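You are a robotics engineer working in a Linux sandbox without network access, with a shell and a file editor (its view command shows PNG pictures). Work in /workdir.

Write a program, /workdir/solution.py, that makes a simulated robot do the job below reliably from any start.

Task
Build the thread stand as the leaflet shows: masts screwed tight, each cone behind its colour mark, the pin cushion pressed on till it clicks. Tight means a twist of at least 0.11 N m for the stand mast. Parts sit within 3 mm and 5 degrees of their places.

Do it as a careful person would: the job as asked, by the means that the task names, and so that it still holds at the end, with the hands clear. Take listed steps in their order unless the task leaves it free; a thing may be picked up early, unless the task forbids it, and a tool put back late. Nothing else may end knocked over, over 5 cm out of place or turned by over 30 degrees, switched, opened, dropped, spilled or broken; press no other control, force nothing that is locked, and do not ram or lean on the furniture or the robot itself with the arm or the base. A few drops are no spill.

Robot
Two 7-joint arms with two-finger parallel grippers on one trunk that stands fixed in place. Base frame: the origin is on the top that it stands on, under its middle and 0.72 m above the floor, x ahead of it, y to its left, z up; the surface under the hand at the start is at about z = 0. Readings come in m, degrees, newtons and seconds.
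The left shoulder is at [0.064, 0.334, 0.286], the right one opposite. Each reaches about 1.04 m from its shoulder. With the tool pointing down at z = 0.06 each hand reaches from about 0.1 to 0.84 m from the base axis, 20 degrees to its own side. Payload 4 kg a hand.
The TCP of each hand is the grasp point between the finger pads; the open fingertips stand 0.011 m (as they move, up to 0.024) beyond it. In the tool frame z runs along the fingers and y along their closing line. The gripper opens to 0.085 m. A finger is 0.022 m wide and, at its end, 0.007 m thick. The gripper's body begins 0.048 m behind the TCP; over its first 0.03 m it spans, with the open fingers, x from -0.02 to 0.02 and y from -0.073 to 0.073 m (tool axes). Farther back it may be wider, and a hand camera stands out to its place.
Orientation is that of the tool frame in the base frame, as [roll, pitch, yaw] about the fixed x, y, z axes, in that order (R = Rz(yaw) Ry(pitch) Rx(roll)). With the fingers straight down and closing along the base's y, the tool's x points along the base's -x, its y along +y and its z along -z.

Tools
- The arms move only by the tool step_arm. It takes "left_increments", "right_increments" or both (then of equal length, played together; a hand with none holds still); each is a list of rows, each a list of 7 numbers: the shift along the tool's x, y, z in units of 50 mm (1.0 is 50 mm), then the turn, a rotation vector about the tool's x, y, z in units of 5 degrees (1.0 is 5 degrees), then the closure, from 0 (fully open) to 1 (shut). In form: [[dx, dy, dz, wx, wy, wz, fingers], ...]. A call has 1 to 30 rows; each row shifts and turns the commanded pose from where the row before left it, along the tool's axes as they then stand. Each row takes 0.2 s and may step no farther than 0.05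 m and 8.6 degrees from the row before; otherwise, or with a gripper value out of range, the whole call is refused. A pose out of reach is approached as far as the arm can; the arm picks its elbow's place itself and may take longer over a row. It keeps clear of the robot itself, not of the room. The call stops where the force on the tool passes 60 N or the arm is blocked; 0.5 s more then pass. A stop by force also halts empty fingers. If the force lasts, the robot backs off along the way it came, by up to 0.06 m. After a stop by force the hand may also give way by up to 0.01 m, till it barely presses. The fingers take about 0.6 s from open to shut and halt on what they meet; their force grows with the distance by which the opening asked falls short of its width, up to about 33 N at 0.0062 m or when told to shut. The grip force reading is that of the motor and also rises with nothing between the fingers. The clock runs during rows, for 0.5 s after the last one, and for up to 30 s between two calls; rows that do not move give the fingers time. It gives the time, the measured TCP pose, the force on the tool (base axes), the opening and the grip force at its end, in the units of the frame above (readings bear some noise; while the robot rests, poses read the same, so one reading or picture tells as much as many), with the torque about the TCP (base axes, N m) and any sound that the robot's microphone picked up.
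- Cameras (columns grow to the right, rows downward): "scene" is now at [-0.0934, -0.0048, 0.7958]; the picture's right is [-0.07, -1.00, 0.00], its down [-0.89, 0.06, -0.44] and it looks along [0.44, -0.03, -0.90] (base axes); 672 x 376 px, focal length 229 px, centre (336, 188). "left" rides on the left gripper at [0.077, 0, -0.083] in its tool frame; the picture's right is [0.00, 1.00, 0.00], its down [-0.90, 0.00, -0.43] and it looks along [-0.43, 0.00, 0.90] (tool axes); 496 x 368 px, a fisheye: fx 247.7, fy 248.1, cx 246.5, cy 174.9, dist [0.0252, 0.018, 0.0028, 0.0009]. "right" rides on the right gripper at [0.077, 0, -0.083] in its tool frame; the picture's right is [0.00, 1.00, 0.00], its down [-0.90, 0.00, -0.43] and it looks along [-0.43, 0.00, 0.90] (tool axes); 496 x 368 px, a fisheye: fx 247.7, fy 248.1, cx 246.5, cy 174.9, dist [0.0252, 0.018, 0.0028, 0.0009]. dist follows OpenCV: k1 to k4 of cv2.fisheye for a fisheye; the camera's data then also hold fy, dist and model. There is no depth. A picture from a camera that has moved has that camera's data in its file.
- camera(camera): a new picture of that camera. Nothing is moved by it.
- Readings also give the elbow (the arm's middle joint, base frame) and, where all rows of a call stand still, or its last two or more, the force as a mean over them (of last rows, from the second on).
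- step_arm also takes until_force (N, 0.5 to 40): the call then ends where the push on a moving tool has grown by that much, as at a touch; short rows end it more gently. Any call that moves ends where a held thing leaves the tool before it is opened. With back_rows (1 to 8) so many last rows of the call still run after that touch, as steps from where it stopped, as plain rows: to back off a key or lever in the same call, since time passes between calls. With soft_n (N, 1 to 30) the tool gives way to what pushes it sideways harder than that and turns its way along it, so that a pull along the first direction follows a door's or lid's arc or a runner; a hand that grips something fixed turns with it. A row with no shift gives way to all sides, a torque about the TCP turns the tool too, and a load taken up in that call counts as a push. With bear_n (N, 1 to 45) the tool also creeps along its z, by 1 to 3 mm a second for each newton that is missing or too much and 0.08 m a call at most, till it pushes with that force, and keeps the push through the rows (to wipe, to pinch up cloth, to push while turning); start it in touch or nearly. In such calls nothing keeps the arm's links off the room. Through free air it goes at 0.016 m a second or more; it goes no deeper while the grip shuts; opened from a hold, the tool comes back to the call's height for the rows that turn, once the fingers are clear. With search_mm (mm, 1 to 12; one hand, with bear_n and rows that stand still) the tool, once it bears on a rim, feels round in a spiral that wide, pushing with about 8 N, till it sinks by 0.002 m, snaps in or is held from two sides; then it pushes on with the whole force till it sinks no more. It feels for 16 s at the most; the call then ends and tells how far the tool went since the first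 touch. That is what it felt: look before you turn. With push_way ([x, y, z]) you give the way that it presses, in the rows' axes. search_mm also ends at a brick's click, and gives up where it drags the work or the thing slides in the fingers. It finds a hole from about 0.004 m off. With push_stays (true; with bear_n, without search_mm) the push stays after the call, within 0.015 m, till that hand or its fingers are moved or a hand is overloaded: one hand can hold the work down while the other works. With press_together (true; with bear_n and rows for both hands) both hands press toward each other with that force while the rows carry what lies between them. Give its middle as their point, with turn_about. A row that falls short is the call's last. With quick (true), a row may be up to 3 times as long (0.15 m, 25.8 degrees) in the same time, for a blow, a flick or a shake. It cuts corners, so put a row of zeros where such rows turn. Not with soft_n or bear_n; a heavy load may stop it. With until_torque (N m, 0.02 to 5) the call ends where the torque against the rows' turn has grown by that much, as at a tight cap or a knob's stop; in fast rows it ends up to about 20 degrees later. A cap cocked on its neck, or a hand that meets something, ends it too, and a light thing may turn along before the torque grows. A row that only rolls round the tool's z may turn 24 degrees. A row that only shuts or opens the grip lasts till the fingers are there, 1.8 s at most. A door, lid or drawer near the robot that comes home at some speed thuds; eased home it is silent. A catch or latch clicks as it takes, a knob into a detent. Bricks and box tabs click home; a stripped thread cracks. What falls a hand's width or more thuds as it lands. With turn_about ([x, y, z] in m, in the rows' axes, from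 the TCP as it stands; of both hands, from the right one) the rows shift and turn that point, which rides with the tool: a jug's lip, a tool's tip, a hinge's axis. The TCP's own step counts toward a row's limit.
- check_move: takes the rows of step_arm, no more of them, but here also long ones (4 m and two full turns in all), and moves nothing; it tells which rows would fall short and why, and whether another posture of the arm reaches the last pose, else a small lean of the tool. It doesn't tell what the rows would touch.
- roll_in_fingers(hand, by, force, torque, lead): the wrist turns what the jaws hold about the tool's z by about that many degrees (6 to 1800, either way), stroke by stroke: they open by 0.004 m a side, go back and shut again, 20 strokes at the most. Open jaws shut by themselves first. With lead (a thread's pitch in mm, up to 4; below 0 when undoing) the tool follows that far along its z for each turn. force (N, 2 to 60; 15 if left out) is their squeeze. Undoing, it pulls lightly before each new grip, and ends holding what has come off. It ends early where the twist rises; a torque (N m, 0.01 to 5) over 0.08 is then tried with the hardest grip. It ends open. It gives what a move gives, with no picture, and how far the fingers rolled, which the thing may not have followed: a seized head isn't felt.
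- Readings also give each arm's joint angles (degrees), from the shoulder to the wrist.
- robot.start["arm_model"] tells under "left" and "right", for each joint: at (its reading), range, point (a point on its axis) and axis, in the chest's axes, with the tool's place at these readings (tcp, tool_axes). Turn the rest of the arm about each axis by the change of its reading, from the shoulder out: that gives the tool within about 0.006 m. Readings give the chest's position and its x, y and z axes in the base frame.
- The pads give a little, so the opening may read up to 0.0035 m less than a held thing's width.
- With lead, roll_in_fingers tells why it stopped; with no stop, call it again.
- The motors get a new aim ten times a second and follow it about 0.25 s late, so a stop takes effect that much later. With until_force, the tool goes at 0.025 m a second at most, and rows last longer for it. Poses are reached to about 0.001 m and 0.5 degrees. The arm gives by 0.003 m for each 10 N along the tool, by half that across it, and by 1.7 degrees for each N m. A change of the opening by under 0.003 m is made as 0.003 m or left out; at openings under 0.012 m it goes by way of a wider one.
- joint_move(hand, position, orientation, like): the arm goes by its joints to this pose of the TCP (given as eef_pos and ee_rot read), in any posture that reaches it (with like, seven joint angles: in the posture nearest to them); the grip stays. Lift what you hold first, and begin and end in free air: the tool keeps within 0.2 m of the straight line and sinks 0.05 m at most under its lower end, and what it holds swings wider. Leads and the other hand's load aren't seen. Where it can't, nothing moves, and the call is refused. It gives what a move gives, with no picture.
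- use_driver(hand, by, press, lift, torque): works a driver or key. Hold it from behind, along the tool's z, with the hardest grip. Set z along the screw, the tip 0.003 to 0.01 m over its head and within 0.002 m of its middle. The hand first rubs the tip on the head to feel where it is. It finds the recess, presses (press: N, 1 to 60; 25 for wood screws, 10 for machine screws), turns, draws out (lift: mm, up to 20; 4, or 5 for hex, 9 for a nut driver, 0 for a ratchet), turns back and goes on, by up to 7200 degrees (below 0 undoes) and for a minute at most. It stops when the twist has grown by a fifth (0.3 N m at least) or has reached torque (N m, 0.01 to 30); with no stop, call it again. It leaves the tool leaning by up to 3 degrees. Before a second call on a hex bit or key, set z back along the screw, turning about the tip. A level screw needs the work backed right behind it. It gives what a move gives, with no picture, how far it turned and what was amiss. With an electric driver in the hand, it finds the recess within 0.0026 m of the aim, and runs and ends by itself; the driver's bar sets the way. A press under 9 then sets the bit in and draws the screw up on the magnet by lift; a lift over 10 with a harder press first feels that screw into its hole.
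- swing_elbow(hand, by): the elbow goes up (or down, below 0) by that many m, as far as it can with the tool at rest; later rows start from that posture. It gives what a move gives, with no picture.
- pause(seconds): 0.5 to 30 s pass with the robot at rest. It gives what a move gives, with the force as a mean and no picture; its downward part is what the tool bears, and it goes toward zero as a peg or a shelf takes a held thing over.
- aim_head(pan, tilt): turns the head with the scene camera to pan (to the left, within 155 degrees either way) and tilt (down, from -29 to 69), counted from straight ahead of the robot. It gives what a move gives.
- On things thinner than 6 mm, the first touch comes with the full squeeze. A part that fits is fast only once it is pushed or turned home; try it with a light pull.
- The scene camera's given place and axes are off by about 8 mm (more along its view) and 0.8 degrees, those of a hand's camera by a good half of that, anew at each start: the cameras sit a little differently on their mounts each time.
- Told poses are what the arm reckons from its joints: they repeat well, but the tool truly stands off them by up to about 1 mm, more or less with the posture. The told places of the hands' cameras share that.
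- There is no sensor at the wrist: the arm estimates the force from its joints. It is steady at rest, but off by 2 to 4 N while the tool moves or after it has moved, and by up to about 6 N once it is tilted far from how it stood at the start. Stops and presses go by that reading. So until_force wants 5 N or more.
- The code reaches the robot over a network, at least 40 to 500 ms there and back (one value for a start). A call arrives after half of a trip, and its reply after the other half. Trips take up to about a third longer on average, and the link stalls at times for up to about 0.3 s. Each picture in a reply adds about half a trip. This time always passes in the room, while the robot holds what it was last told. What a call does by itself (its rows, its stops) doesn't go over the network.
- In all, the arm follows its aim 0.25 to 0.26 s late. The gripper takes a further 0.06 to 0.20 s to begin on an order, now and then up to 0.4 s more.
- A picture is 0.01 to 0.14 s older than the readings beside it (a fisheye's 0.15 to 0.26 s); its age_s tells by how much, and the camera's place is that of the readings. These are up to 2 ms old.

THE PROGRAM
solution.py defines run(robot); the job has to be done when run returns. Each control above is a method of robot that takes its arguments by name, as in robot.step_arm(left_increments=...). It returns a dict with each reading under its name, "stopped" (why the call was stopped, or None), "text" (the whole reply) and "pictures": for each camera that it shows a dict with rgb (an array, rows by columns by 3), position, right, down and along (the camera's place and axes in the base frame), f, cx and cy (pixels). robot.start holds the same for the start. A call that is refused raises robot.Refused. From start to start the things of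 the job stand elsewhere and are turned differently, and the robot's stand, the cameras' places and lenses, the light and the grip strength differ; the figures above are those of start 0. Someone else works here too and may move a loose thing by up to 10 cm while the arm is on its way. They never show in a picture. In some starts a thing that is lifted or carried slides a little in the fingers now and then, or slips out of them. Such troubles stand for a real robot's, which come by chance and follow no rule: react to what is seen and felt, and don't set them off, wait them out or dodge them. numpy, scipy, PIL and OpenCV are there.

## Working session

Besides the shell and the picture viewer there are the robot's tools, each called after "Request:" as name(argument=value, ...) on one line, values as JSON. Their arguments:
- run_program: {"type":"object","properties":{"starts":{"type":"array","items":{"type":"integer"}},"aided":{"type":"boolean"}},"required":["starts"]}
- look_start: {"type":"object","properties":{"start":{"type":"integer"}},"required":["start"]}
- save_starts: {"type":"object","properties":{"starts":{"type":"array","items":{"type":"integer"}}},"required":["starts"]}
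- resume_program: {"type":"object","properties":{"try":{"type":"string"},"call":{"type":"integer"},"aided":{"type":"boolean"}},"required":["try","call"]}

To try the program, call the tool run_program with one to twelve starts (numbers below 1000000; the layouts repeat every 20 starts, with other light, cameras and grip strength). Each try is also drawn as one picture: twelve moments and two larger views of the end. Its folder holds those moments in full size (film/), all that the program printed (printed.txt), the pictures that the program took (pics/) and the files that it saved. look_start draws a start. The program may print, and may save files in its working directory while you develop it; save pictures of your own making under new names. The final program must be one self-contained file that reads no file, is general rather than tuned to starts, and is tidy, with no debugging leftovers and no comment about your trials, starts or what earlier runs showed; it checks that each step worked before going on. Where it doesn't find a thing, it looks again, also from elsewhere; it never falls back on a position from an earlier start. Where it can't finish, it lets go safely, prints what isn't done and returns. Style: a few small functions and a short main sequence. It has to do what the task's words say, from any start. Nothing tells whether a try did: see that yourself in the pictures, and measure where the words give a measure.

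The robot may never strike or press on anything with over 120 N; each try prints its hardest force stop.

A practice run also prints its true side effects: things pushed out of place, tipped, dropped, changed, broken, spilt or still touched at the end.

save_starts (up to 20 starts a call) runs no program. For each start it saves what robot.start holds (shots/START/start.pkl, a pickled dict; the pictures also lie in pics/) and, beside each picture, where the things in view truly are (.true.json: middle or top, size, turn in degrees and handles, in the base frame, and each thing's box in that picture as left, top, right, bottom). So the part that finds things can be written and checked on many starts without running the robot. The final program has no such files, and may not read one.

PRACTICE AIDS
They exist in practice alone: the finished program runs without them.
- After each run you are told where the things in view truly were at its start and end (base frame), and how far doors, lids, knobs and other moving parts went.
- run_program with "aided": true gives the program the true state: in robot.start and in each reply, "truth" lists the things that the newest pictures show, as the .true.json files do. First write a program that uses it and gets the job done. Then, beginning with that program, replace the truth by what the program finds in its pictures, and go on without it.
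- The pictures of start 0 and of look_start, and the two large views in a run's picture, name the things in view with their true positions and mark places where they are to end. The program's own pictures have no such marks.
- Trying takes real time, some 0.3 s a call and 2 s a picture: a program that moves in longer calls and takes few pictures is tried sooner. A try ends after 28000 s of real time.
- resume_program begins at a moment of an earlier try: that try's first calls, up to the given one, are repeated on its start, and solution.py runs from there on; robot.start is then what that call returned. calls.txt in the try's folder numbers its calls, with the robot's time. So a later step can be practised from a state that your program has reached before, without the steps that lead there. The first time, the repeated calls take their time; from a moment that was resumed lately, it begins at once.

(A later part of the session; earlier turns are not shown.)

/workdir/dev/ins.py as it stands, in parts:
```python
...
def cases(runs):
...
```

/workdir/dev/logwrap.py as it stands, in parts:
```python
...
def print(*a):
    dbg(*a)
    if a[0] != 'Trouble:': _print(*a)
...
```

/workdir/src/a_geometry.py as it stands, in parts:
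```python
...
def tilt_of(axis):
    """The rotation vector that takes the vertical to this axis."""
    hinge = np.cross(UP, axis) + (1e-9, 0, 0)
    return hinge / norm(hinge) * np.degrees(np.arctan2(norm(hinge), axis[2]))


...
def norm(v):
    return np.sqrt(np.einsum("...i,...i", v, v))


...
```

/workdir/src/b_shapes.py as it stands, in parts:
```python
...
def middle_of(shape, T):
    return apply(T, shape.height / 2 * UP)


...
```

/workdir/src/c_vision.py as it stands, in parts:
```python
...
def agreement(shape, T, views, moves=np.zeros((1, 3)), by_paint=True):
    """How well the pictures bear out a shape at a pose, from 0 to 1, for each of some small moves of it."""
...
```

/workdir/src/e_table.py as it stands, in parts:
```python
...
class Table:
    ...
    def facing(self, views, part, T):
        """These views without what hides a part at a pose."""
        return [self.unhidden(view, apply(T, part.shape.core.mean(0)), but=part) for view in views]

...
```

Request:
run_program(starts=[9,12], aided=true)

```text
start 9: the program ran to its end; ended at 2197 s after 901 calls; force stops 0; side effects: none; picture: runs/019_start9/film.png
truly, at the start (base frame, m): thread stand base middle [0.332, 0.012, 0.018], turned -172.0 degrees; spindle middle [0.27, 0.345, 0.038], turned 90.0 degrees; cone holder middle [0.229, 0.241, 0.024], turned -109.0 degrees; twist cone middle [0.405, -0.39, 0.041], turned 90.0 degrees; spindle middle [0.34, 0.345, 0.038], turned 90.0 degrees; cone holder middle [0.337, 0.272, 0.024], turned 90.0 degrees; twist cone middle [0.485, -0.315, 0.041], turned 90.0 degrees; spindle middle [0.41, 0.345, 0.038], turned 90.0 degrees; cone holder middle [0.409, 0.284, 0.024], turned -168.0 degrees; twist cone middle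 [0.485, -0.39, 0.041], turned 90.0 degrees; spindle middle [0.48, 0.345, 0.038], turned 90.0 degrees; cone holder middle [0.531, 0.266, 0.023], turned 159.0 degrees; twist cone middle [0.405, -0.315, 0.041], turned 90.0 degrees; thread guide bar middle [0.375, 0.187, 0.019], turned 0.0 degrees; thimble middle [0.239, -0.374, 0.02], turned -31.0 degrees; stand mast middle [0.485, -0.245, 0.077], turned 90.0 degrees
truly, at the end (base frame, m): thread stand base middle [0.332, 0.012, 0.018], turned -172.0 degrees; cone holder middle [0.297, 0.007, 0.036], turned -24.0 degrees; twist cone middle [0.439, 0.028, 0.058], turned -123.0 degrees; cone holder middle [0.439, 0.027, 0.036], turned -156.0 degrees; twist cone middle [0.369, 0.018, 0.058], turned 178.0 degrees; cone holder middle [0.368, 0.018, 0.036], turned -170.0 degrees; twist cone middle [0.298, 0.008, 0.058], turned 97.0 degrees; cone holder middle [0.226, -0.002, 0.036], turned 66.0 degrees; twist cone middle [0.226, -0.002, 0.058], turned 88.0 degrees; thread guide bar middle [0.339, -0.047, 0.148], turned 8.0 degrees; thimble middle [0.253, 0.061, 0.032], turned 77.0 degrees; stand mast middle [0.459, -0.031, 0.089], turned 118.0 degrees; stand mast middle [0.221, -0.064, 0.089], turned 138.0 degrees; pin cushion middle [0.395, 0.079, 0.035], turned 178.0 degrees; pressing cloth middle [0.344, 0.551, 0.024], its own corners [[0.334, 0.53, 0.017], [0.27, 0.655, 0.011], [0.307, 0.638, 0.03], [0.482, 0.448, 0.001]], 28% lying open; beige shorts middle [0.366, -0.624, 0.038], its own corners (two of the hem, then the upper outer ends) [[0.376, -0.578, 0.005], [0.246, -0.587, 0.005], [0.248, -0.692, 0.01], [0.396, -0.717, 0.006]], the middle of its top edge [0.29, -0.644, 0.005], 18% lying open
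The thread stand is built.

start 12: the program ran to its end; ended at 1610 s after 592 calls; force stops 0; side effects: none; picture: runs/019_start12/film.png
truly, at the start (base frame, m): thread stand base middle [0.325, 0.02, 0.018], turned -120.0 degrees; spindle middle [0.27, 0.395, 0.038], turned 90.0 degrees; cone holder middle [0.215, 0.397, 0.022], turned -87.0 degrees; twist cone middle [0.405, -0.34, 0.041], turned 90.0 degrees; spindle middle [0.34, 0.395, 0.038], turned 90.0 degrees; cone holder middle [0.257, 0.294, 0.024], turned -103.0 degrees; twist cone middle [0.473, -0.258, 0.041], turned -79.0 degrees; spindle middle [0.41, 0.395, 0.038], turned 90.0 degrees; cone holder middle [0.413, 0.322, 0.024], turned 90.0 degrees; twist cone middle [0.485, -0.34, 0.041], turned 90.0 degrees; spindle middle [0.48, 0.395, 0.038], turned 90.0 degrees; cone holder middle [0.488, 0.322, 0.024], turned 90.0 degrees; twist cone middle [0.405, -0.265, 0.041], turned 90.0 degrees; thread guide bar middle [0.375, 0.237, 0.019], turned 0.0 degrees; thimble middle [0.348, -0.216, 0.02], turned -108.0 degrees; stand mast middle [0.485, -0.195, 0.077], turned 90.0 degrees
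truly, at the end (base frame, m): thread stand base middle [0.325, 0.02, 0.018], turned -120.0 degrees; spindle middle [0.379, 0.113, 0.036], turned 89.0 degrees; cone holder middle [0.215, 0.397, 0.022], turned -87.0 degrees; twist cone middle [0.405, -0.34, 0.041], turned 90.0 degrees; spindle middle [0.278, 0.276, 0.012], turned -16.0 degrees; cone holder middle [0.253, 0.295, 0.024], turned -102.0 degrees; twist cone middle [0.473, -0.258, 0.041], turned -79.0 degrees; cone holder middle [0.413, 0.322, 0.024], turned 90.0 degrees; twist cone middle [0.485, -0.34, 0.041], turned 90.0 degrees; cone holder middle [0.488, 0.322, 0.024], turned 90.0 degrees; twist cone middle [0.405, -0.265, 0.041], turned 90.0 degrees; thread guide bar middle [0.375, 0.237, 0.019], turned 0.0 degrees; thimble middle [0.348, -0.216, 0.02], turned -108.0 degrees; stand mast middle [0.437, 0.094, 0.089], turned 120.0 degrees; stand mast middle [0.317, -0.114, 0.089], turned 110.0 degrees; pin cushion middle [0.289, -0.214, 0.023], turned 124.0 degrees
GAVE UP spindle
```

```bash
cd /workdir && python3 dev/sum.py -t 019_start9 019_start12
```

```text
##### 019_start9
 cal.72 cal.7 .6 .55 .53 .52 .35 .55 .45 .41 .52 .53 .44 .43 .45
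spindle: <l-20 3> S.47 SLIP F:spin .37[281,272,12]
spindle: N.26[278,267,12|-27,-86] <l60 up 41 w8+18> P-1 <r-20 1> S.57 I2 C.65
spindle: <l-10 1> S.64 SLIP F:spin .34[350,53,24]
spindle: N.42[352,56,24|88,-18] <l40 up 20 w8+18> P-1 <r0 0> S.71 I16 I0 C.67
spindle: <l-10 1> S.65 SLIP F:spin .28[355,125,4]
spindle: N.26[356,125,4|-90,10] <l60 up 45 w8+18> P-2 <r0 0> S.22[-6,-5,0] **the spindle is not where it was seen** F:spin .36[369,-114,4]
spindle: N.31[368,-125,4|36,-83] <l-50 up 25 w8+18> P2 <l-10 1> S.64 I0 C.65
spindle: <l-20 3> S.65 SLIP F:hold .39[468,253,24] F:spin .47[289,84,50]
spindle: N.43[288,83,50|86,-158] <l-20 2> S.48 I0 C.63
holder: <l-30 7> S.56 I47 I1 C.56
guide bar: <l-10 0> S.68 I0 C.75 **The thread stand is built.**
##### 019_start12
 cal.67 cal.66 .56 .48 .47 .44 .43 .36 .53 .36 .45 .47 .43 .42 .42
spindle: <l-20 3> S.39 SLIP F:spin .36[305,334,12]
spindle: N.45[304,335,10|71,54] <r-40 up 29 w8+18> P0 <l-20 2> S.65 I0 C.46
spindle: <l-10 1> S.66 SLIP F:spin .3[276,268,12]
spindle: N.36[281,282,12|86,-27] <l60 up 65 w8+7> **the fingers missed the spindle**
spindle: N.38[286,278,12|86,-25] <l60 up 72 w8+7> **the fingers missed the spindle**
spindle: N.35[279,276,12|-87,24] **no hand can take the spindle to its seat** F:spin .31[356,142,23]
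spindle: N.27[349,146,35|116,-28] <l-10 4> **the fingers missed the spindle** **GAVE UP spindle**
```

View /workdir/runs/019_start12/film.png

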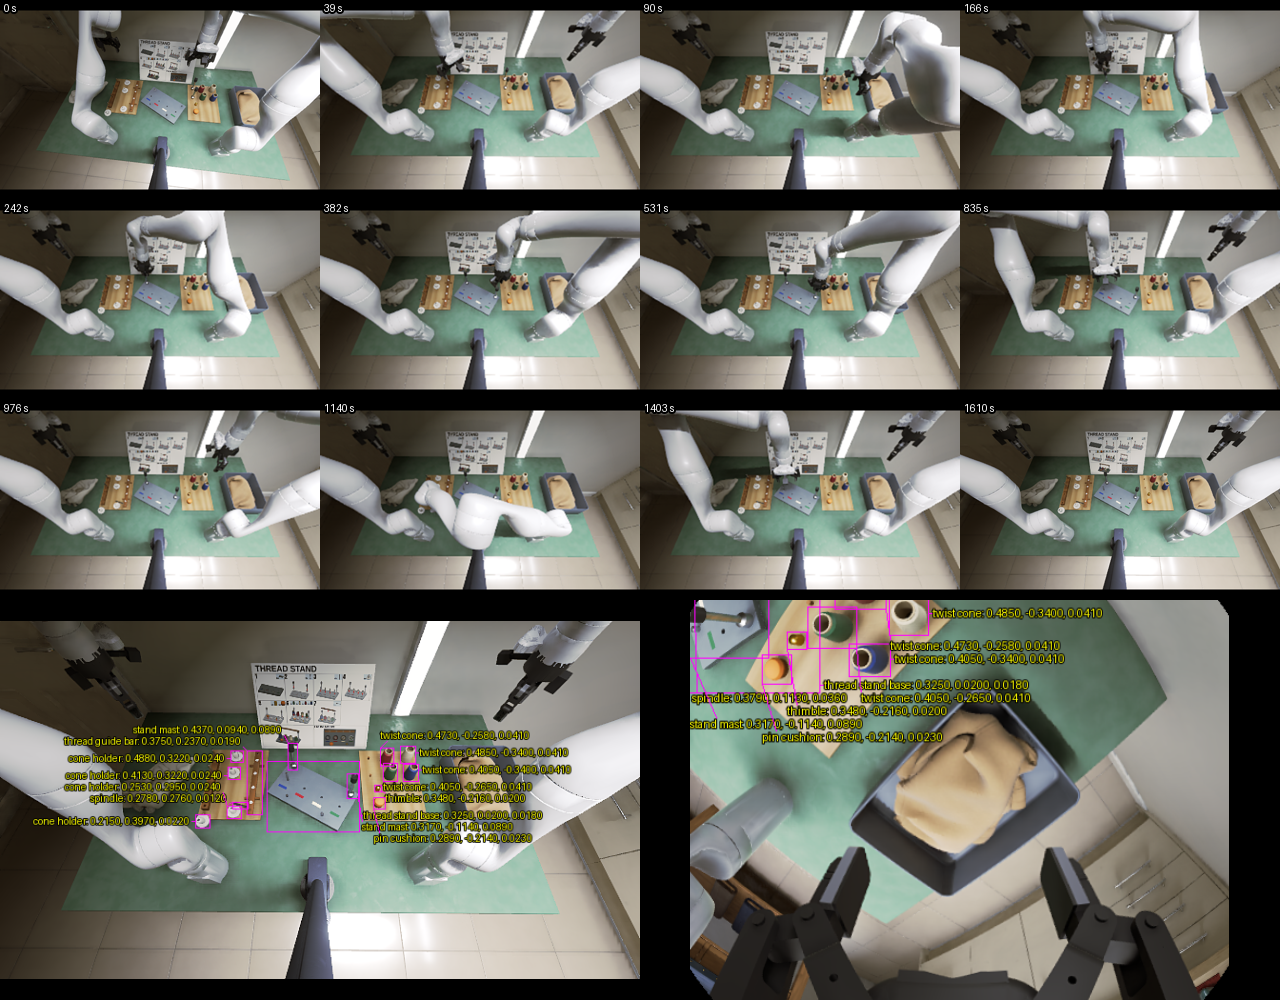

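```bash
cd /workdir && grep -n "inspect\|missed\|plan" runs/019_start12/dev.txt | tail -12; n=$(grep -n "missed" runs/019_start12/dev.txt | head -1 | cut -d: -f1); sed -n "$((n-14)),$((n+3))p" runs/019_start12/dev.txt | cut -c1-260; cat dev/t23.py; python3 dev/ins.py 019_start12 019_start9
```

```text
375:   plan left -20 stop 0 2.8 0.8 2.0 [0.38  0.113 0.006] [0. 0. 0.] w 0.008 0.026000000000000002
404:   plan left -10 stop 0 1.3 0.9 0.4 [0.343 0.051 0.006] [0. 0. 0.] w 0.008 0.026000000000000002
487:   inspect spindle 0.36 [280.7 282.   12.1] [ 4.4 14.2  0.1] [ 85.9 -26.8   0. ]
488:   plan left 60 stop 61 65.2 34.6 17.0 [ 0.458 -0.     0.   ] [0. 0. 0.] w 0.008 0.015
496:Trouble: the fingers missed the spindle
569:   inspect spindle 0.38 [285.7 278.   12. ] [ 5.  -4.1 -0.1] [ 86.4 -25.3   0. ]
570:   plan left 60 stop 61 72.3 41.8 17.0 [ 0.458 -0.     0.   ] [0. 0. 0.] w 0.008 0.015
578:Trouble: the fingers missed the spindle
675:   inspect spindle 0.35 [278.6 276.1  11.9] [-7.1 -1.9 -0.1] [-86.7  24.1   0. ]
776:   inspect spindle 0.27 [349.4 145.9  34.9] [-6.6  4.4 12.1] [115.8 -27.9   0. ]
777:   plan left -10 stop 0 4.0 3.7 0.4 [0.344 0.051 0.006] [0. 0. 0.] w 0.008 0.026000000000000002
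782:Trouble: the fingers missed the spindle
   #346 camera right  (1.1s)
   #347 step_arm right t=931.7 [0.2774, 0.2522, 0.082] [179.9, -0.1, 89.9] F[1.5, -1.1, 1.0] T[0.14, 0.38, 0.08] o=0.0848 g=0.0 j=[50, 63, -48, 62, 44, 72, -4] {'right_increments': 22}   (3.9s)
   #348 camera right  (0.8s)
   #349 step_arm right t=937.0 [0.2633, 0.2594, 0.0812] [-179.8, 24.8, -150.1] F[0.1, -0.1, -0.1] T[0.06, -0.02, -0.02] o=0.0848 g=0.1 j=[52, 59, -54, 86, 80, 64, 79] {'right_increments': 22}   (4.2s)
   #350 camera right  (0.9s)
   inspect spindle 0.36 [280.7 282.   12.1] [ 4.4 14.2  0.1] [ 85.9 -26.8   0. ]
   plan left 60 stop 61 65.2 34.6 17.0 [ 0.458 -0.     0.   ] [0. 0. 0.] w 0.008 0.015
   #351 step_arm left t=968.8 [0.4172, 0.4986, 0.3302] [180.0, -0.3, -45.0] F[0.0, 1.2, 0.9] T[-0.15, 0.0, -0.19] o=0.0152 g=0.2 j=[-27, 12, -1, 89, 0, 79, 70] {'left_increments': 1}   (22.3s)
   #352 step_arm right t=975.5 [0.3946, -0.3087, 0.2832] [174.8, -3.8, 86.5] F[2.3, 0.1, -2.4] T[0.1, 0.42, 0.01] o=0.0848 g=0.2 j=[-69, 23, -92, 108, 24, 68, 56] {'right_increments': 30}   (5.0s)
   #353 step_arm right t=978.0 [0.4195, -0.4986, 0.3281] [-180.0, -0.1, 45.3] F[-0.3, -0.6, -1.0] T[0.04, -0.03, -0.02] o=0.0848 g=0.0 j=[-73, 27, -73, 87, 26, 85, 44] {'right_increments': 9}   (1.9s)
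   #354 joint_move right t=982.0 [0.418, -0.4989, 0.3302] [180.0, 0.1, 45.2] F[-0.7, -1.0, -0.8] T[0.1, 0.02, -0.05] o=0.0848 g=0.1 j=[-26, 12, 0, 89, 0, 80, 70] {'position': [0.4174600369442935, -0.4988211220788728, 0.33], 'orientation': [180.0, 0.0, 45.00000
   #355 step_arm left t=987.5 [0.2955, 0.3339, 0.0666] [-179.5, 30.0, 72.6] F[-0.3, -0.7, 1.1] T[-0.06, -0.14, -0.05] o=0.0152 g=0.1 j=[-21, 34, 9, 130, -35, 46, -11] {'left_increments': 24}   (3.9s)
   #356 step_arm left t=989.7 [0.2909, 0.3173, 0.0361] [-179.8, 29.9, 72.8] F[-1.1, -1.0, -0.3] T[-0.05, -0.2, 0.19] o=0.0152 g=0.1 j=[-21, 38, 7, 133, -42, 39, -5] {'left_increments': 8, 'until_force': 10}   (1.6s)
   #357 step_arm left t=991.0 [0.2912, 0.318, 0.0372] [-179.8, 29.9, 72.8] F[-0.8, 1.0, 2.9] T[-0.27, -0.23, 0.04] o=0.0 g=13.9 j=[-21, 38, 7, 133, -42, 39, -6] {'left_increments': 1}   (1.7s)
Trouble: the fingers missed the spindle
   #358 step_arm left t=992.0 [0.2911, 0.3177, 0.0358] [-179.8, 29.9, 72.8] F[-0.4, -0.5, -0.2] T[-0.27, -0.11, 0.09] o=0.0148 g=0.1 j=[-21, 38, 7, 133, -42, 39, -5] {'left_increments': 1}   (1.5s)
   #359 step_arm left t=995.8 [0.2913, 0.3171, 0.199] [-179.9, 29.9, 72.8] F[0.2, 1.0, 0.3] T[-0.33, -0.02, 0.04] o=0.0148 g=0.0 j=[-14, 13, 14, 124, -25, 68, -30] {'left_increments': 16}   (2.8s)
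   #360 step_arm left t=1000.9 [0.4176, 0.4986, 0.3297] [179.8, 0.0, -45.0] F[-0.8, -0.4, 0.4] T[-0.04, -0.2, -0.09] o=0.0148 g=0.0 j=[-22, 12, 4, 89, -1, 80, 71] {'left_increments': 22}   (3.9s)
from ins import *
ims=[]; want=sys.argv[2].split(',')
for d,n,t,p,views,tr in cases(sys.argv[1].split(',')):
    if str(n['i']) in want or (want==['list'] and print(d,n['i'],p.name,(middle_of(p.shape,n['T'])*1000).round())):
        for v in views:
            im=overlay(v,[(p.shape,n['T'])],2,middle_of(p.shape,n['T']),int(sys.argv[3])); cv2.putText(im,'%d'%n['i'],(3,12),0,0.4,(0,255,255)); ims.append(im)
if ims: tile(ims,6)
{'name': 'spindle', 'centre': [0.303, 0.334, 0.012], 'size': [0.008, 0.008, 0.06], 'yaw': 36.0, 'tilt': 90, 'foot_top_z': [0.008, 0.017]}
12 256 pindle err [ 1.  1. -2.] tilt 89 ztrue [ 8 17] zfit [ 6 15] 0.48 0.48
12 350 pindle err [ 1. -1.  0.] tilt 90 ztrue [ 7 17] zfit [ 8 16] 0.39 0.39
12 412 pindle err [ 2. -0.  0.] tilt 90 ztrue [ 7 17] zfit [ 8 16] 0.41 0.41
12 498 pindle err [ 1.  0. -0.] tilt 90 ztrue [ 7 17] zfit [ 8 16] 0.38 0.38
12 580 pindle err [-30.  33.  -1.] tilt 119 ztrue [ 6 66] zfit [18 52] 0.34 0.34
t9 249 pindle err [-1. -3. -0.] tilt 90 ztrue [ 7 17] zfit [ 8 16] 0.28 0.28
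t9 349 pindle err [ 2.  0. -0.] tilt 90 ztrue [18 30] zfit [20 28] 0.45 0.45
t9 448 pindle err [ 2. -1. -4.] tilt 90 ztrue [-1 18] zfit [0 8] 0.28 0.28
t9 521 pindle err [ 0. -3. -0.] tilt 90 ztrue [-1  9] zfit [0 8] 0.33 0.33
t9 614 pindle err [-1. -1. -0.] tilt 180 ztrue [20 80] zfit [20 80] 0.51 0.51
```

```bash
cd /workdir/dev && python3 t23.py 019_start12 350,580 210 && cat ins.py sv.py
```

```text
"""inspection cases"""
from sv import *
def table_of(R,S):
    t=Table(R.arms); t.base=S['base']; t.trays=[(TRAY,T) for T in S['trays']]; t.racks=list(zip((RACK,BLOCK,BLOCK),S['racks'])); t.clutter=np.float32(S['clutter'])
    t.parts=parts_list([p[0].split()[0] for p in S['parts'][12:16]])
    for p,q in zip(t.parts,S['parts']): p.T,p.racked,p.placed,p.done,p.seat=q[1:6]
    return t
def cases(runs):
    for d in runs:
        R=Run(d)
        for n in R.N:
            if n['what']=='inspect':
                cams=[i for i in R.cams if i<=n['i']][-3:]
                views=[view_at(R.L,dict(i=i,mount=n['mount'])) for i in cams]
                t=table_of(R,n['table']); p=t.parts[n['index']]; c=middle_of(p.shape,n['T'])
                tr=sorted(true_of([views],p.name),key=lambda x:norm(np.array(x['centre'])-c))
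                tr=tr[0] if tr and norm(np.array(tr[0]['centre'])-c)<0.05 else None
                yield d,n,t,p,views,tr
if __name__=='__main__':
    k=0
    for d,n,t,p,views,tr in cases(sys.argv[1:]):
        if k==0: print(tr)
        k+=1
        if tr is None: continue
        e=(middle_of(p.shape,n['T'])-tr['centre'])*1000; vs=t.facing(views,p,n['T'])
        print(d[-2:],n['i'],p.name[-6:],'err',e.round(),'tilt',round(norm(tilt_of(n['T'][:3,2]))),'ztrue',np.int32(np.array(tr['foot_top_z'])*1000),'zfit',np.int32(np.percentile(apply(n['T'],p.shape.points)[:,2],(0,100))*1000+.5),'%.2f %.2f'%(agreement(p.shape,n['T'],vs)[0],agreement(p.shape,n['T'],vs,by_paint=False)[0]))
"""rebuild surveys from a log"""
from nv import *
class Rb:
    def __init__(s,L): s.start=L[0][2]
class Run:
    def __init__(s,d):
        s.L,s.N=load('/workdir/runs/'+d); s.S=pickle.load(open('/workdir/runs/'+d+'/surveys.pkl','rb')); s.arms=[Arm(Rb(s.L),h) for h in('left','right')]
        s.cams=[i for i,(n,k,r) in enumerate(s.L) if n=='camera' and k['camera']!='scene']
    def sights(s,k): return [[view_at(s.L,dict(i=i,mount=m)) for i,m in vs] for vs in s.S[k]['sights']]
    def first(s):
        M={s.L[vs[0][0]][1]['camera']:vs[0][1] for vs in s.S[0]['sights']}
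        return [view_at(s.L,dict(i=i,mount=M[s.L[i][1]['camera']])) for i in s.cams[:20]]
    def table(s,k):
        S=s.S[k]; t=Table(s.arms); t.base=S['base']; t.trays=[(TRAY,T) for T in S['trays']]; t.racks=list(zip((RACK,BLOCK,BLOCK),S['racks'])); t.clutter=np.float32(S['clutter'])
        t.parts=parts_list([p[0].split()[0] for p in S['parts'][12:16]])
        for p,q in zip(t.parts,S['parts']): p.T,p.racked,p.placed,p.done,p.seat=q[1:6]
        return t
def true_of(sights,name):
    out={}
    for vs in sights:
        for v in vs:
            for t in v.truth:
                if name.split()[-1] in t['name'] and ('holder' in name)==('holder' in t['name']) and 'board' not in t['name']: out[tuple(t['centre'])]=t
    return list(out.values())
def slips(L): return [i for i,(n,k,r) in enumerate(L) if isinstance(r,dict) and 'left the tool' in r.get('text','')]
```

View /tmp/s.png

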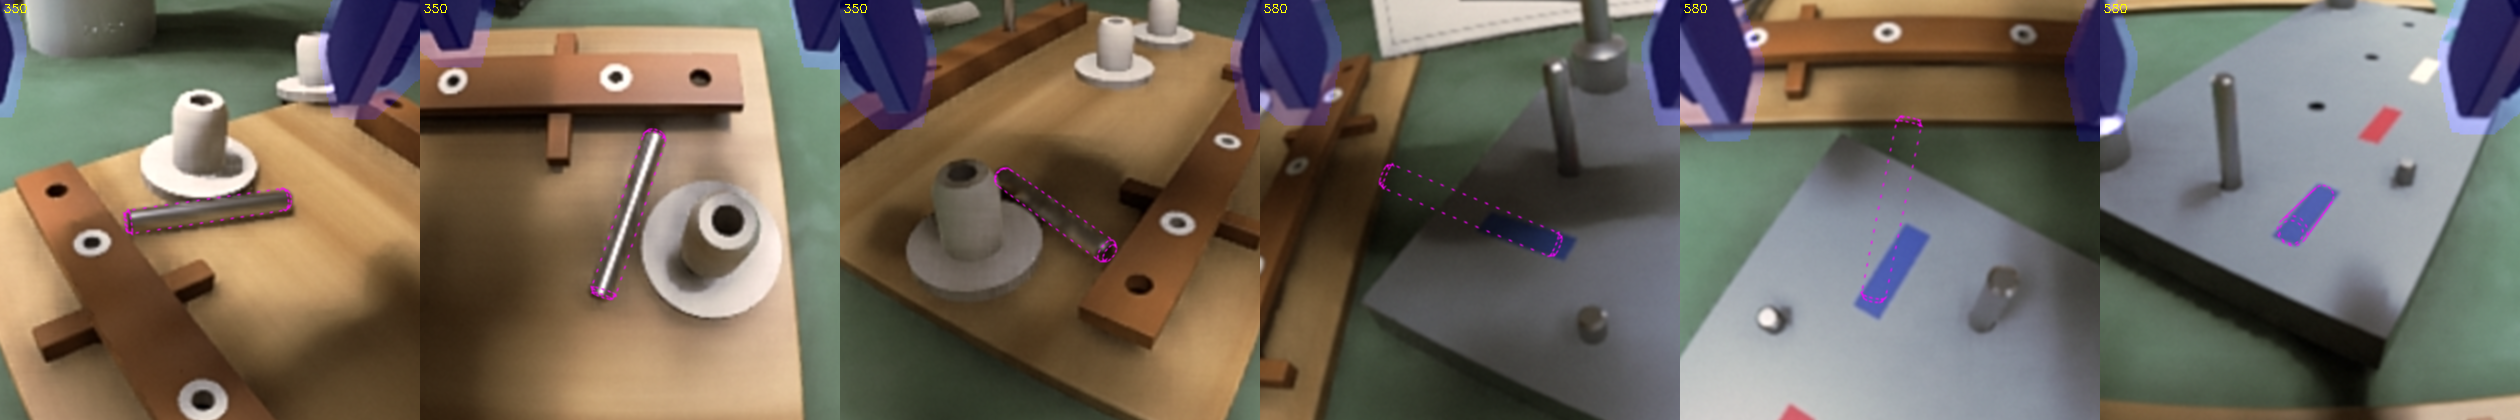

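```bash
cd /workdir/dev && cat > t25.py <<'E'
from ins import *
for d,n,t,p,views,tr in cases(sys.argv[1:]):
    e=None if tr is None else norm(middle_of(p.shape,n['T'])-tr['centre'])*1000
    vs=t.facing(views,p,n['T'])
    print(d[-2:],n['i'],p.name[-6:],'err',e and round(e),'tilt',round(norm(tilt_of(n['T'][:3,2]))),'%.2f'%agreement(p.shape,n['T'],vs)[0],np.round([agreement(p.shape,n['T'],[v])[0] for v in vs],2),np.round([agreement(p.shape,n['T'],[v],by_paint=False)[0] for v in vs],2))
E
OMP_NUM_THREADS=1 python3 t25.py 018_start7 018_start8 019_start9 019_start12
```

```text
t7 110 mast err 1 tilt 91 0.40 [0.25 0.36 0.52] [0.29 0.44 0.65]
t7 130 mast err 0 tilt 90 0.38 [0.4  0.36 0.33] [0.48 0.45 0.47]
t7 278 mast err 3 tilt 81 0.28 [0.26 0.34 0.19] [0.38 0.36 0.25]
t7 334 mast err 5 tilt 81 0.29 [0.34 0.29 0.2 ] [0.44 0.3  0.26]
t7 416 mast err None tilt 87 0.05 [0.09 0.06 0.01] [0.14 0.17 0.02]
t7 484 pindle err None tilt 90 0.25 [0.23 0.24 0.25] [0.23 0.24 0.25]
t7 541 pindle err None tilt 90 0.35 [0.28 0.31 0.42] [0.28 0.31 0.42]
t7 631 pindle err None tilt 89 0.36 [0.27 0.48 0.29] [0.27 0.48 0.29]
t7 703 pindle err None tilt 110 0.05 [0.05 0.05 0.  ] [0.05 0.05 0.  ]
t7 914 pindle err 0 tilt 0 0.60 [0.63 0.55 0.55] [0.63 0.55 0.55]
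t7 996 pindle err 1 tilt 112 0.44 [0.56 0.3  0.39] [0.56 0.3  0.39]
t7 1014 pindle err 1 tilt 90 0.47 [0.47 0.41 0.46] [0.47 0.41 0.46]
t7 1093 holder err 0 tilt 25 0.36 [0.25 0.42 0.34] [0.42 0.64 0.52]
t7 1176 holder err 0 tilt 0 0.38 [0.49 0.27 0.33] [0.65 0.72 0.68]
t7 1264 holder err 1 tilt 118 0.43 [0.68 0.49 0.14] [0.77 0.67 0.53]
t7 1282 holder err 1 tilt 117 0.24 [0.22 0.2  0.27] [0.47 0.69 0.66]
t7 1339 holder err 1 tilt 115 0.22 [0.2  0.2  0.25] [0.46 0.68 0.62]
t7 1419 holder err None tilt 102 0.04 [0.06 0.01 0.  ] [0.11 0.41 0.04]
t7 1489 holder err None tilt 120 0.05 [0.1  0.   0.01] [0.15 0.11 0.28]
t7 1545 holder err 1 tilt 115 0.22 [0.2  0.2  0.23] [0.46 0.67 0.58]
t7 1624 holder err None tilt 121 0.02 [0.06 0.   0.  ] [0.32 0.12 0.02]
t7 1694 himble err 1 tilt 0 0.35 [0.31 0.4  0.31] [0.56 0.75 0.84]
t7 1775 ushion err None tilt 0 0.39 [0.4  0.43 0.28] [0.63 0.67 0.72]
t7 1866 e cone err 2 tilt 95 0.35 [0.43 0.31 0.26] [0.66 0.52 0.56]
t7 1886 e cone err 2 tilt 94 0.27 [0.22 0.26 0.27] [0.42 0.66 0.43]
t7 1942 e cone err 1 tilt 94 0.24 [0.17 0.31 0.18] [0.41 0.74 0.3 ]
t7 2024 e cone err None tilt 94 0.07 [0.04 0.02 0.16] [0.14 0.07 0.37]
t7 2094 d cone err 1 tilt 0 0.51 [0.46 0.59 0.43] [0.6  0.69 0.6 ]
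t7 2177 m cone err 1 tilt 94 0.34 [0.24 0.37 0.36] [0.43 0.55 0.61]
t7 2267 n cone err 2 tilt 95 0.30 [0.27 0.2  0.4 ] [0.55 0.45 0.63]
t7 2322 n cone err 2 tilt 94 0.30 [0.3  0.2  0.37] [0.58 0.41 0.57]
t7 2342 n cone err 2 tilt 94 0.34 [0.38 0.31 0.28] [0.57 0.52 0.6 ]
t7 2427 n cone err 2 tilt 94 0.35 [0.37 0.33 0.29] [0.51 0.53 0.58]
t7 2532 de bar err None tilt 0 0.04 [0.06 0.02 0.01] [0.18 0.07 0.05]
t7 2587 de bar err None tilt 0 0.03 [0.04 0.03 0.01] [0.13 0.08 0.05]
t7 2668 de bar err None tilt 11 0.06 [0.09 0.04 0.04] [0.26 0.13 0.13]
t8 112 mast err 1 tilt 0 0.41 [0.35 0.48 0.35] [0.57 0.54 0.53]
t8 244 mast err None tilt 86 0.44 [0.37 0.43 0.46] [0.44 0.49 0.59]
t8 264 mast err 1 tilt 91 0.33 [0.31 0.32 0.29] [0.33 0.47 0.43]
t8 409 pindle err 1 tilt 90 0.33 [0.37 0.31 0.28] [0.37 0.31 0.28]
t8 507 pindle err 4 tilt 90 0.26 [0.32 0.28 0.14] [0.32 0.28 0.14]
t8 562 pindle err None tilt 50 0.07 [0.07 0.07 0.07] [0.07 0.07 0.07]
t8 885 pindle err 1 tilt 90 0.43 [0.38 0.46 0.4 ] [0.38 0.46 0.4 ]
t8 904 pindle err 1 tilt 90 0.33 [0.34 0.32 0.28] [0.34 0.32 0.28]
t8 962 pindle err 2 tilt 90 0.45 [0.34 0.53 0.41] [0.34 0.53 0.41]
t8 1048 pindle err 1 tilt 90 0.37 [0.24 0.35 0.46] [0.24 0.35 0.46]
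t8 1122 holder err 1 tilt 0 0.26 [0.35 0.09 0.35] [0.67 0.48 0.64]
t8 1213 holder err 1 tilt 17 0.39 [0.33 0.41 0.38] [0.51 0.54 0.54]
t8 1292 holder err 2 tilt 0 0.37 [0.37 0.34 0.35] [0.68 0.67 0.5 ]
t8 1318 holder err 1 tilt 21 0.30 [0.28 0.34 0.26] [0.59 0.57 0.56]
t8 1380 holder err 1 tilt 117 0.39 [0.49 0.25 0.41] [0.74 0.56 0.57]
t8 1401 holder err 2 tilt 118 0.30 [0.18 0.17 0.57] [0.46 0.31 0.68]
t8 1462 holder err 1 tilt 117 0.28 [0.53 0.18 0.16] [0.66 0.49 0.42]
t8 1547 holder err 1 tilt 117 0.30 [0.56 0.19 0.18] [0.66 0.5  0.47]
t8 1564 holder err 0 tilt 117 0.21 [0.34 0.13 0.12] [0.52 0.62 0.6 ]
t8 1632 himble err 2 tilt 0 0.37 [0.43 0.33 0.31] [0.83 0.78 0.71]
t8 1715 ushion err 1 tilt 20 0.23 [0.16 0.4  0.11] [0.48 0.68 0.66]
t8 1772 ushion err None tilt 21 0.24 [0.18 0.42 0.11] [0.5  0.68 0.66]
t8 1851 ushion err None tilt 16 0.40 [0.3  0.36 0.41] [0.32 0.36 0.41]
t8 1919 e cone err 1 tilt 95 0.30 [0.32 0.25 0.3 ] [0.63 0.54 0.56]
t8 1939 e cone err 1 tilt 94 0.30 [0.32 0.25 0.3 ] [0.52 0.54 0.49]
t8 2031 holder err 2 tilt 15 0.48 [0.44 0.56 0.35] [0.67 0.6  0.46]
t8 2128 pindle err 2 tilt 90 0.44 [0.3  0.53 0.42] [0.3  0.53 0.42]
t8 2231 pindle err None tilt 91 0.06 [0.01 0.16 0.01] [0.01 0.16 0.01]
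t8 2316 holder err 0 tilt 0 0.34 [0.31 0.36 0.31] [0.56 0.64 0.67]
t8 2386 holder err 1 tilt 0 0.39 [0.23 0.48 0.41] [0.63 0.58 0.7 ]
t8 2513 e cone err 1 tilt 1 0.36 [0.3  0.41 0.33] [0.58 0.63 0.69]
t8 2572 e cone err 2 tilt 2 0.31 [0.3  0.43 0.2 ] [0.52 0.66 0.53]
t8 2652 d cone err 2 tilt 100 0.42 [0.46 0.38 0.36] [0.68 0.55 0.57]
t8 2673 d cone err 1 tilt 94 0.35 [0.33 0.35 0.32] [0.53 0.57 0.55]
t8 2737 d cone err 1 tilt 94 0.34 [0.28 0.37 0.32] [0.46 0.56 0.55]
t8 2843 d cone err 2 tilt 13 0.41 [0.47 0.38 0.34] [0.62 0.66 0.55]
t8 2930 m cone err 2 tilt 0 0.41 [0.41 0.35 0.39] [0.46 0.61 0.63]
t8 2994 m cone err 2 tilt 0 0.42 [0.41 0.37 0.41] [0.47 0.61 0.64]
t8 3075 n cone err 2 tilt 94 0.29 [0.21 0.33 0.3 ] [0.34 0.53 0.51]
t8 3145 n cone err 2 tilt 19 0.33 [0.37 0.44 0.18] [0.56 0.58 0.35]
t9 249 pindle err 3 tilt 90 0.28 [0.29 0.3  0.2 ] [0.29 0.3  0.2 ]
t9 349 pindle err 2 tilt 90 0.45 [0.4  0.43 0.46] [0.4  0.43 0.46]
t9 448 pindle err 5 tilt 90 0.28 [0.17 0.37 0.25] [0.17 0.37 0.25]
t9 521 pindle err 3 tilt 90 0.33 [0.39 0.31 0.25] [0.39 0.31 0.25]
t9 614 pindle err 2 tilt 180 0.51 [0.4  0.59 0.46] [0.4  0.59 0.46]
12 256 pindle err 3 tilt 89 0.48 [0.38 0.55 0.45] [0.38 0.55 0.45]
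12 350 pindle err 1 tilt 90 0.39 [0.5  0.28 0.34] [0.5  0.28 0.34]
12 412 pindle err 2 tilt 90 0.41 [0.44 0.44 0.28] [0.44 0.44 0.28]
12 498 pindle err 1 tilt 90 0.38 [0.49 0.38 0.21] [0.49 0.38 0.21]
12 580 pindle err 44 tilt 119 0.34 [0.24 0.11 0.64] [0.24 0.11 0.64]
```

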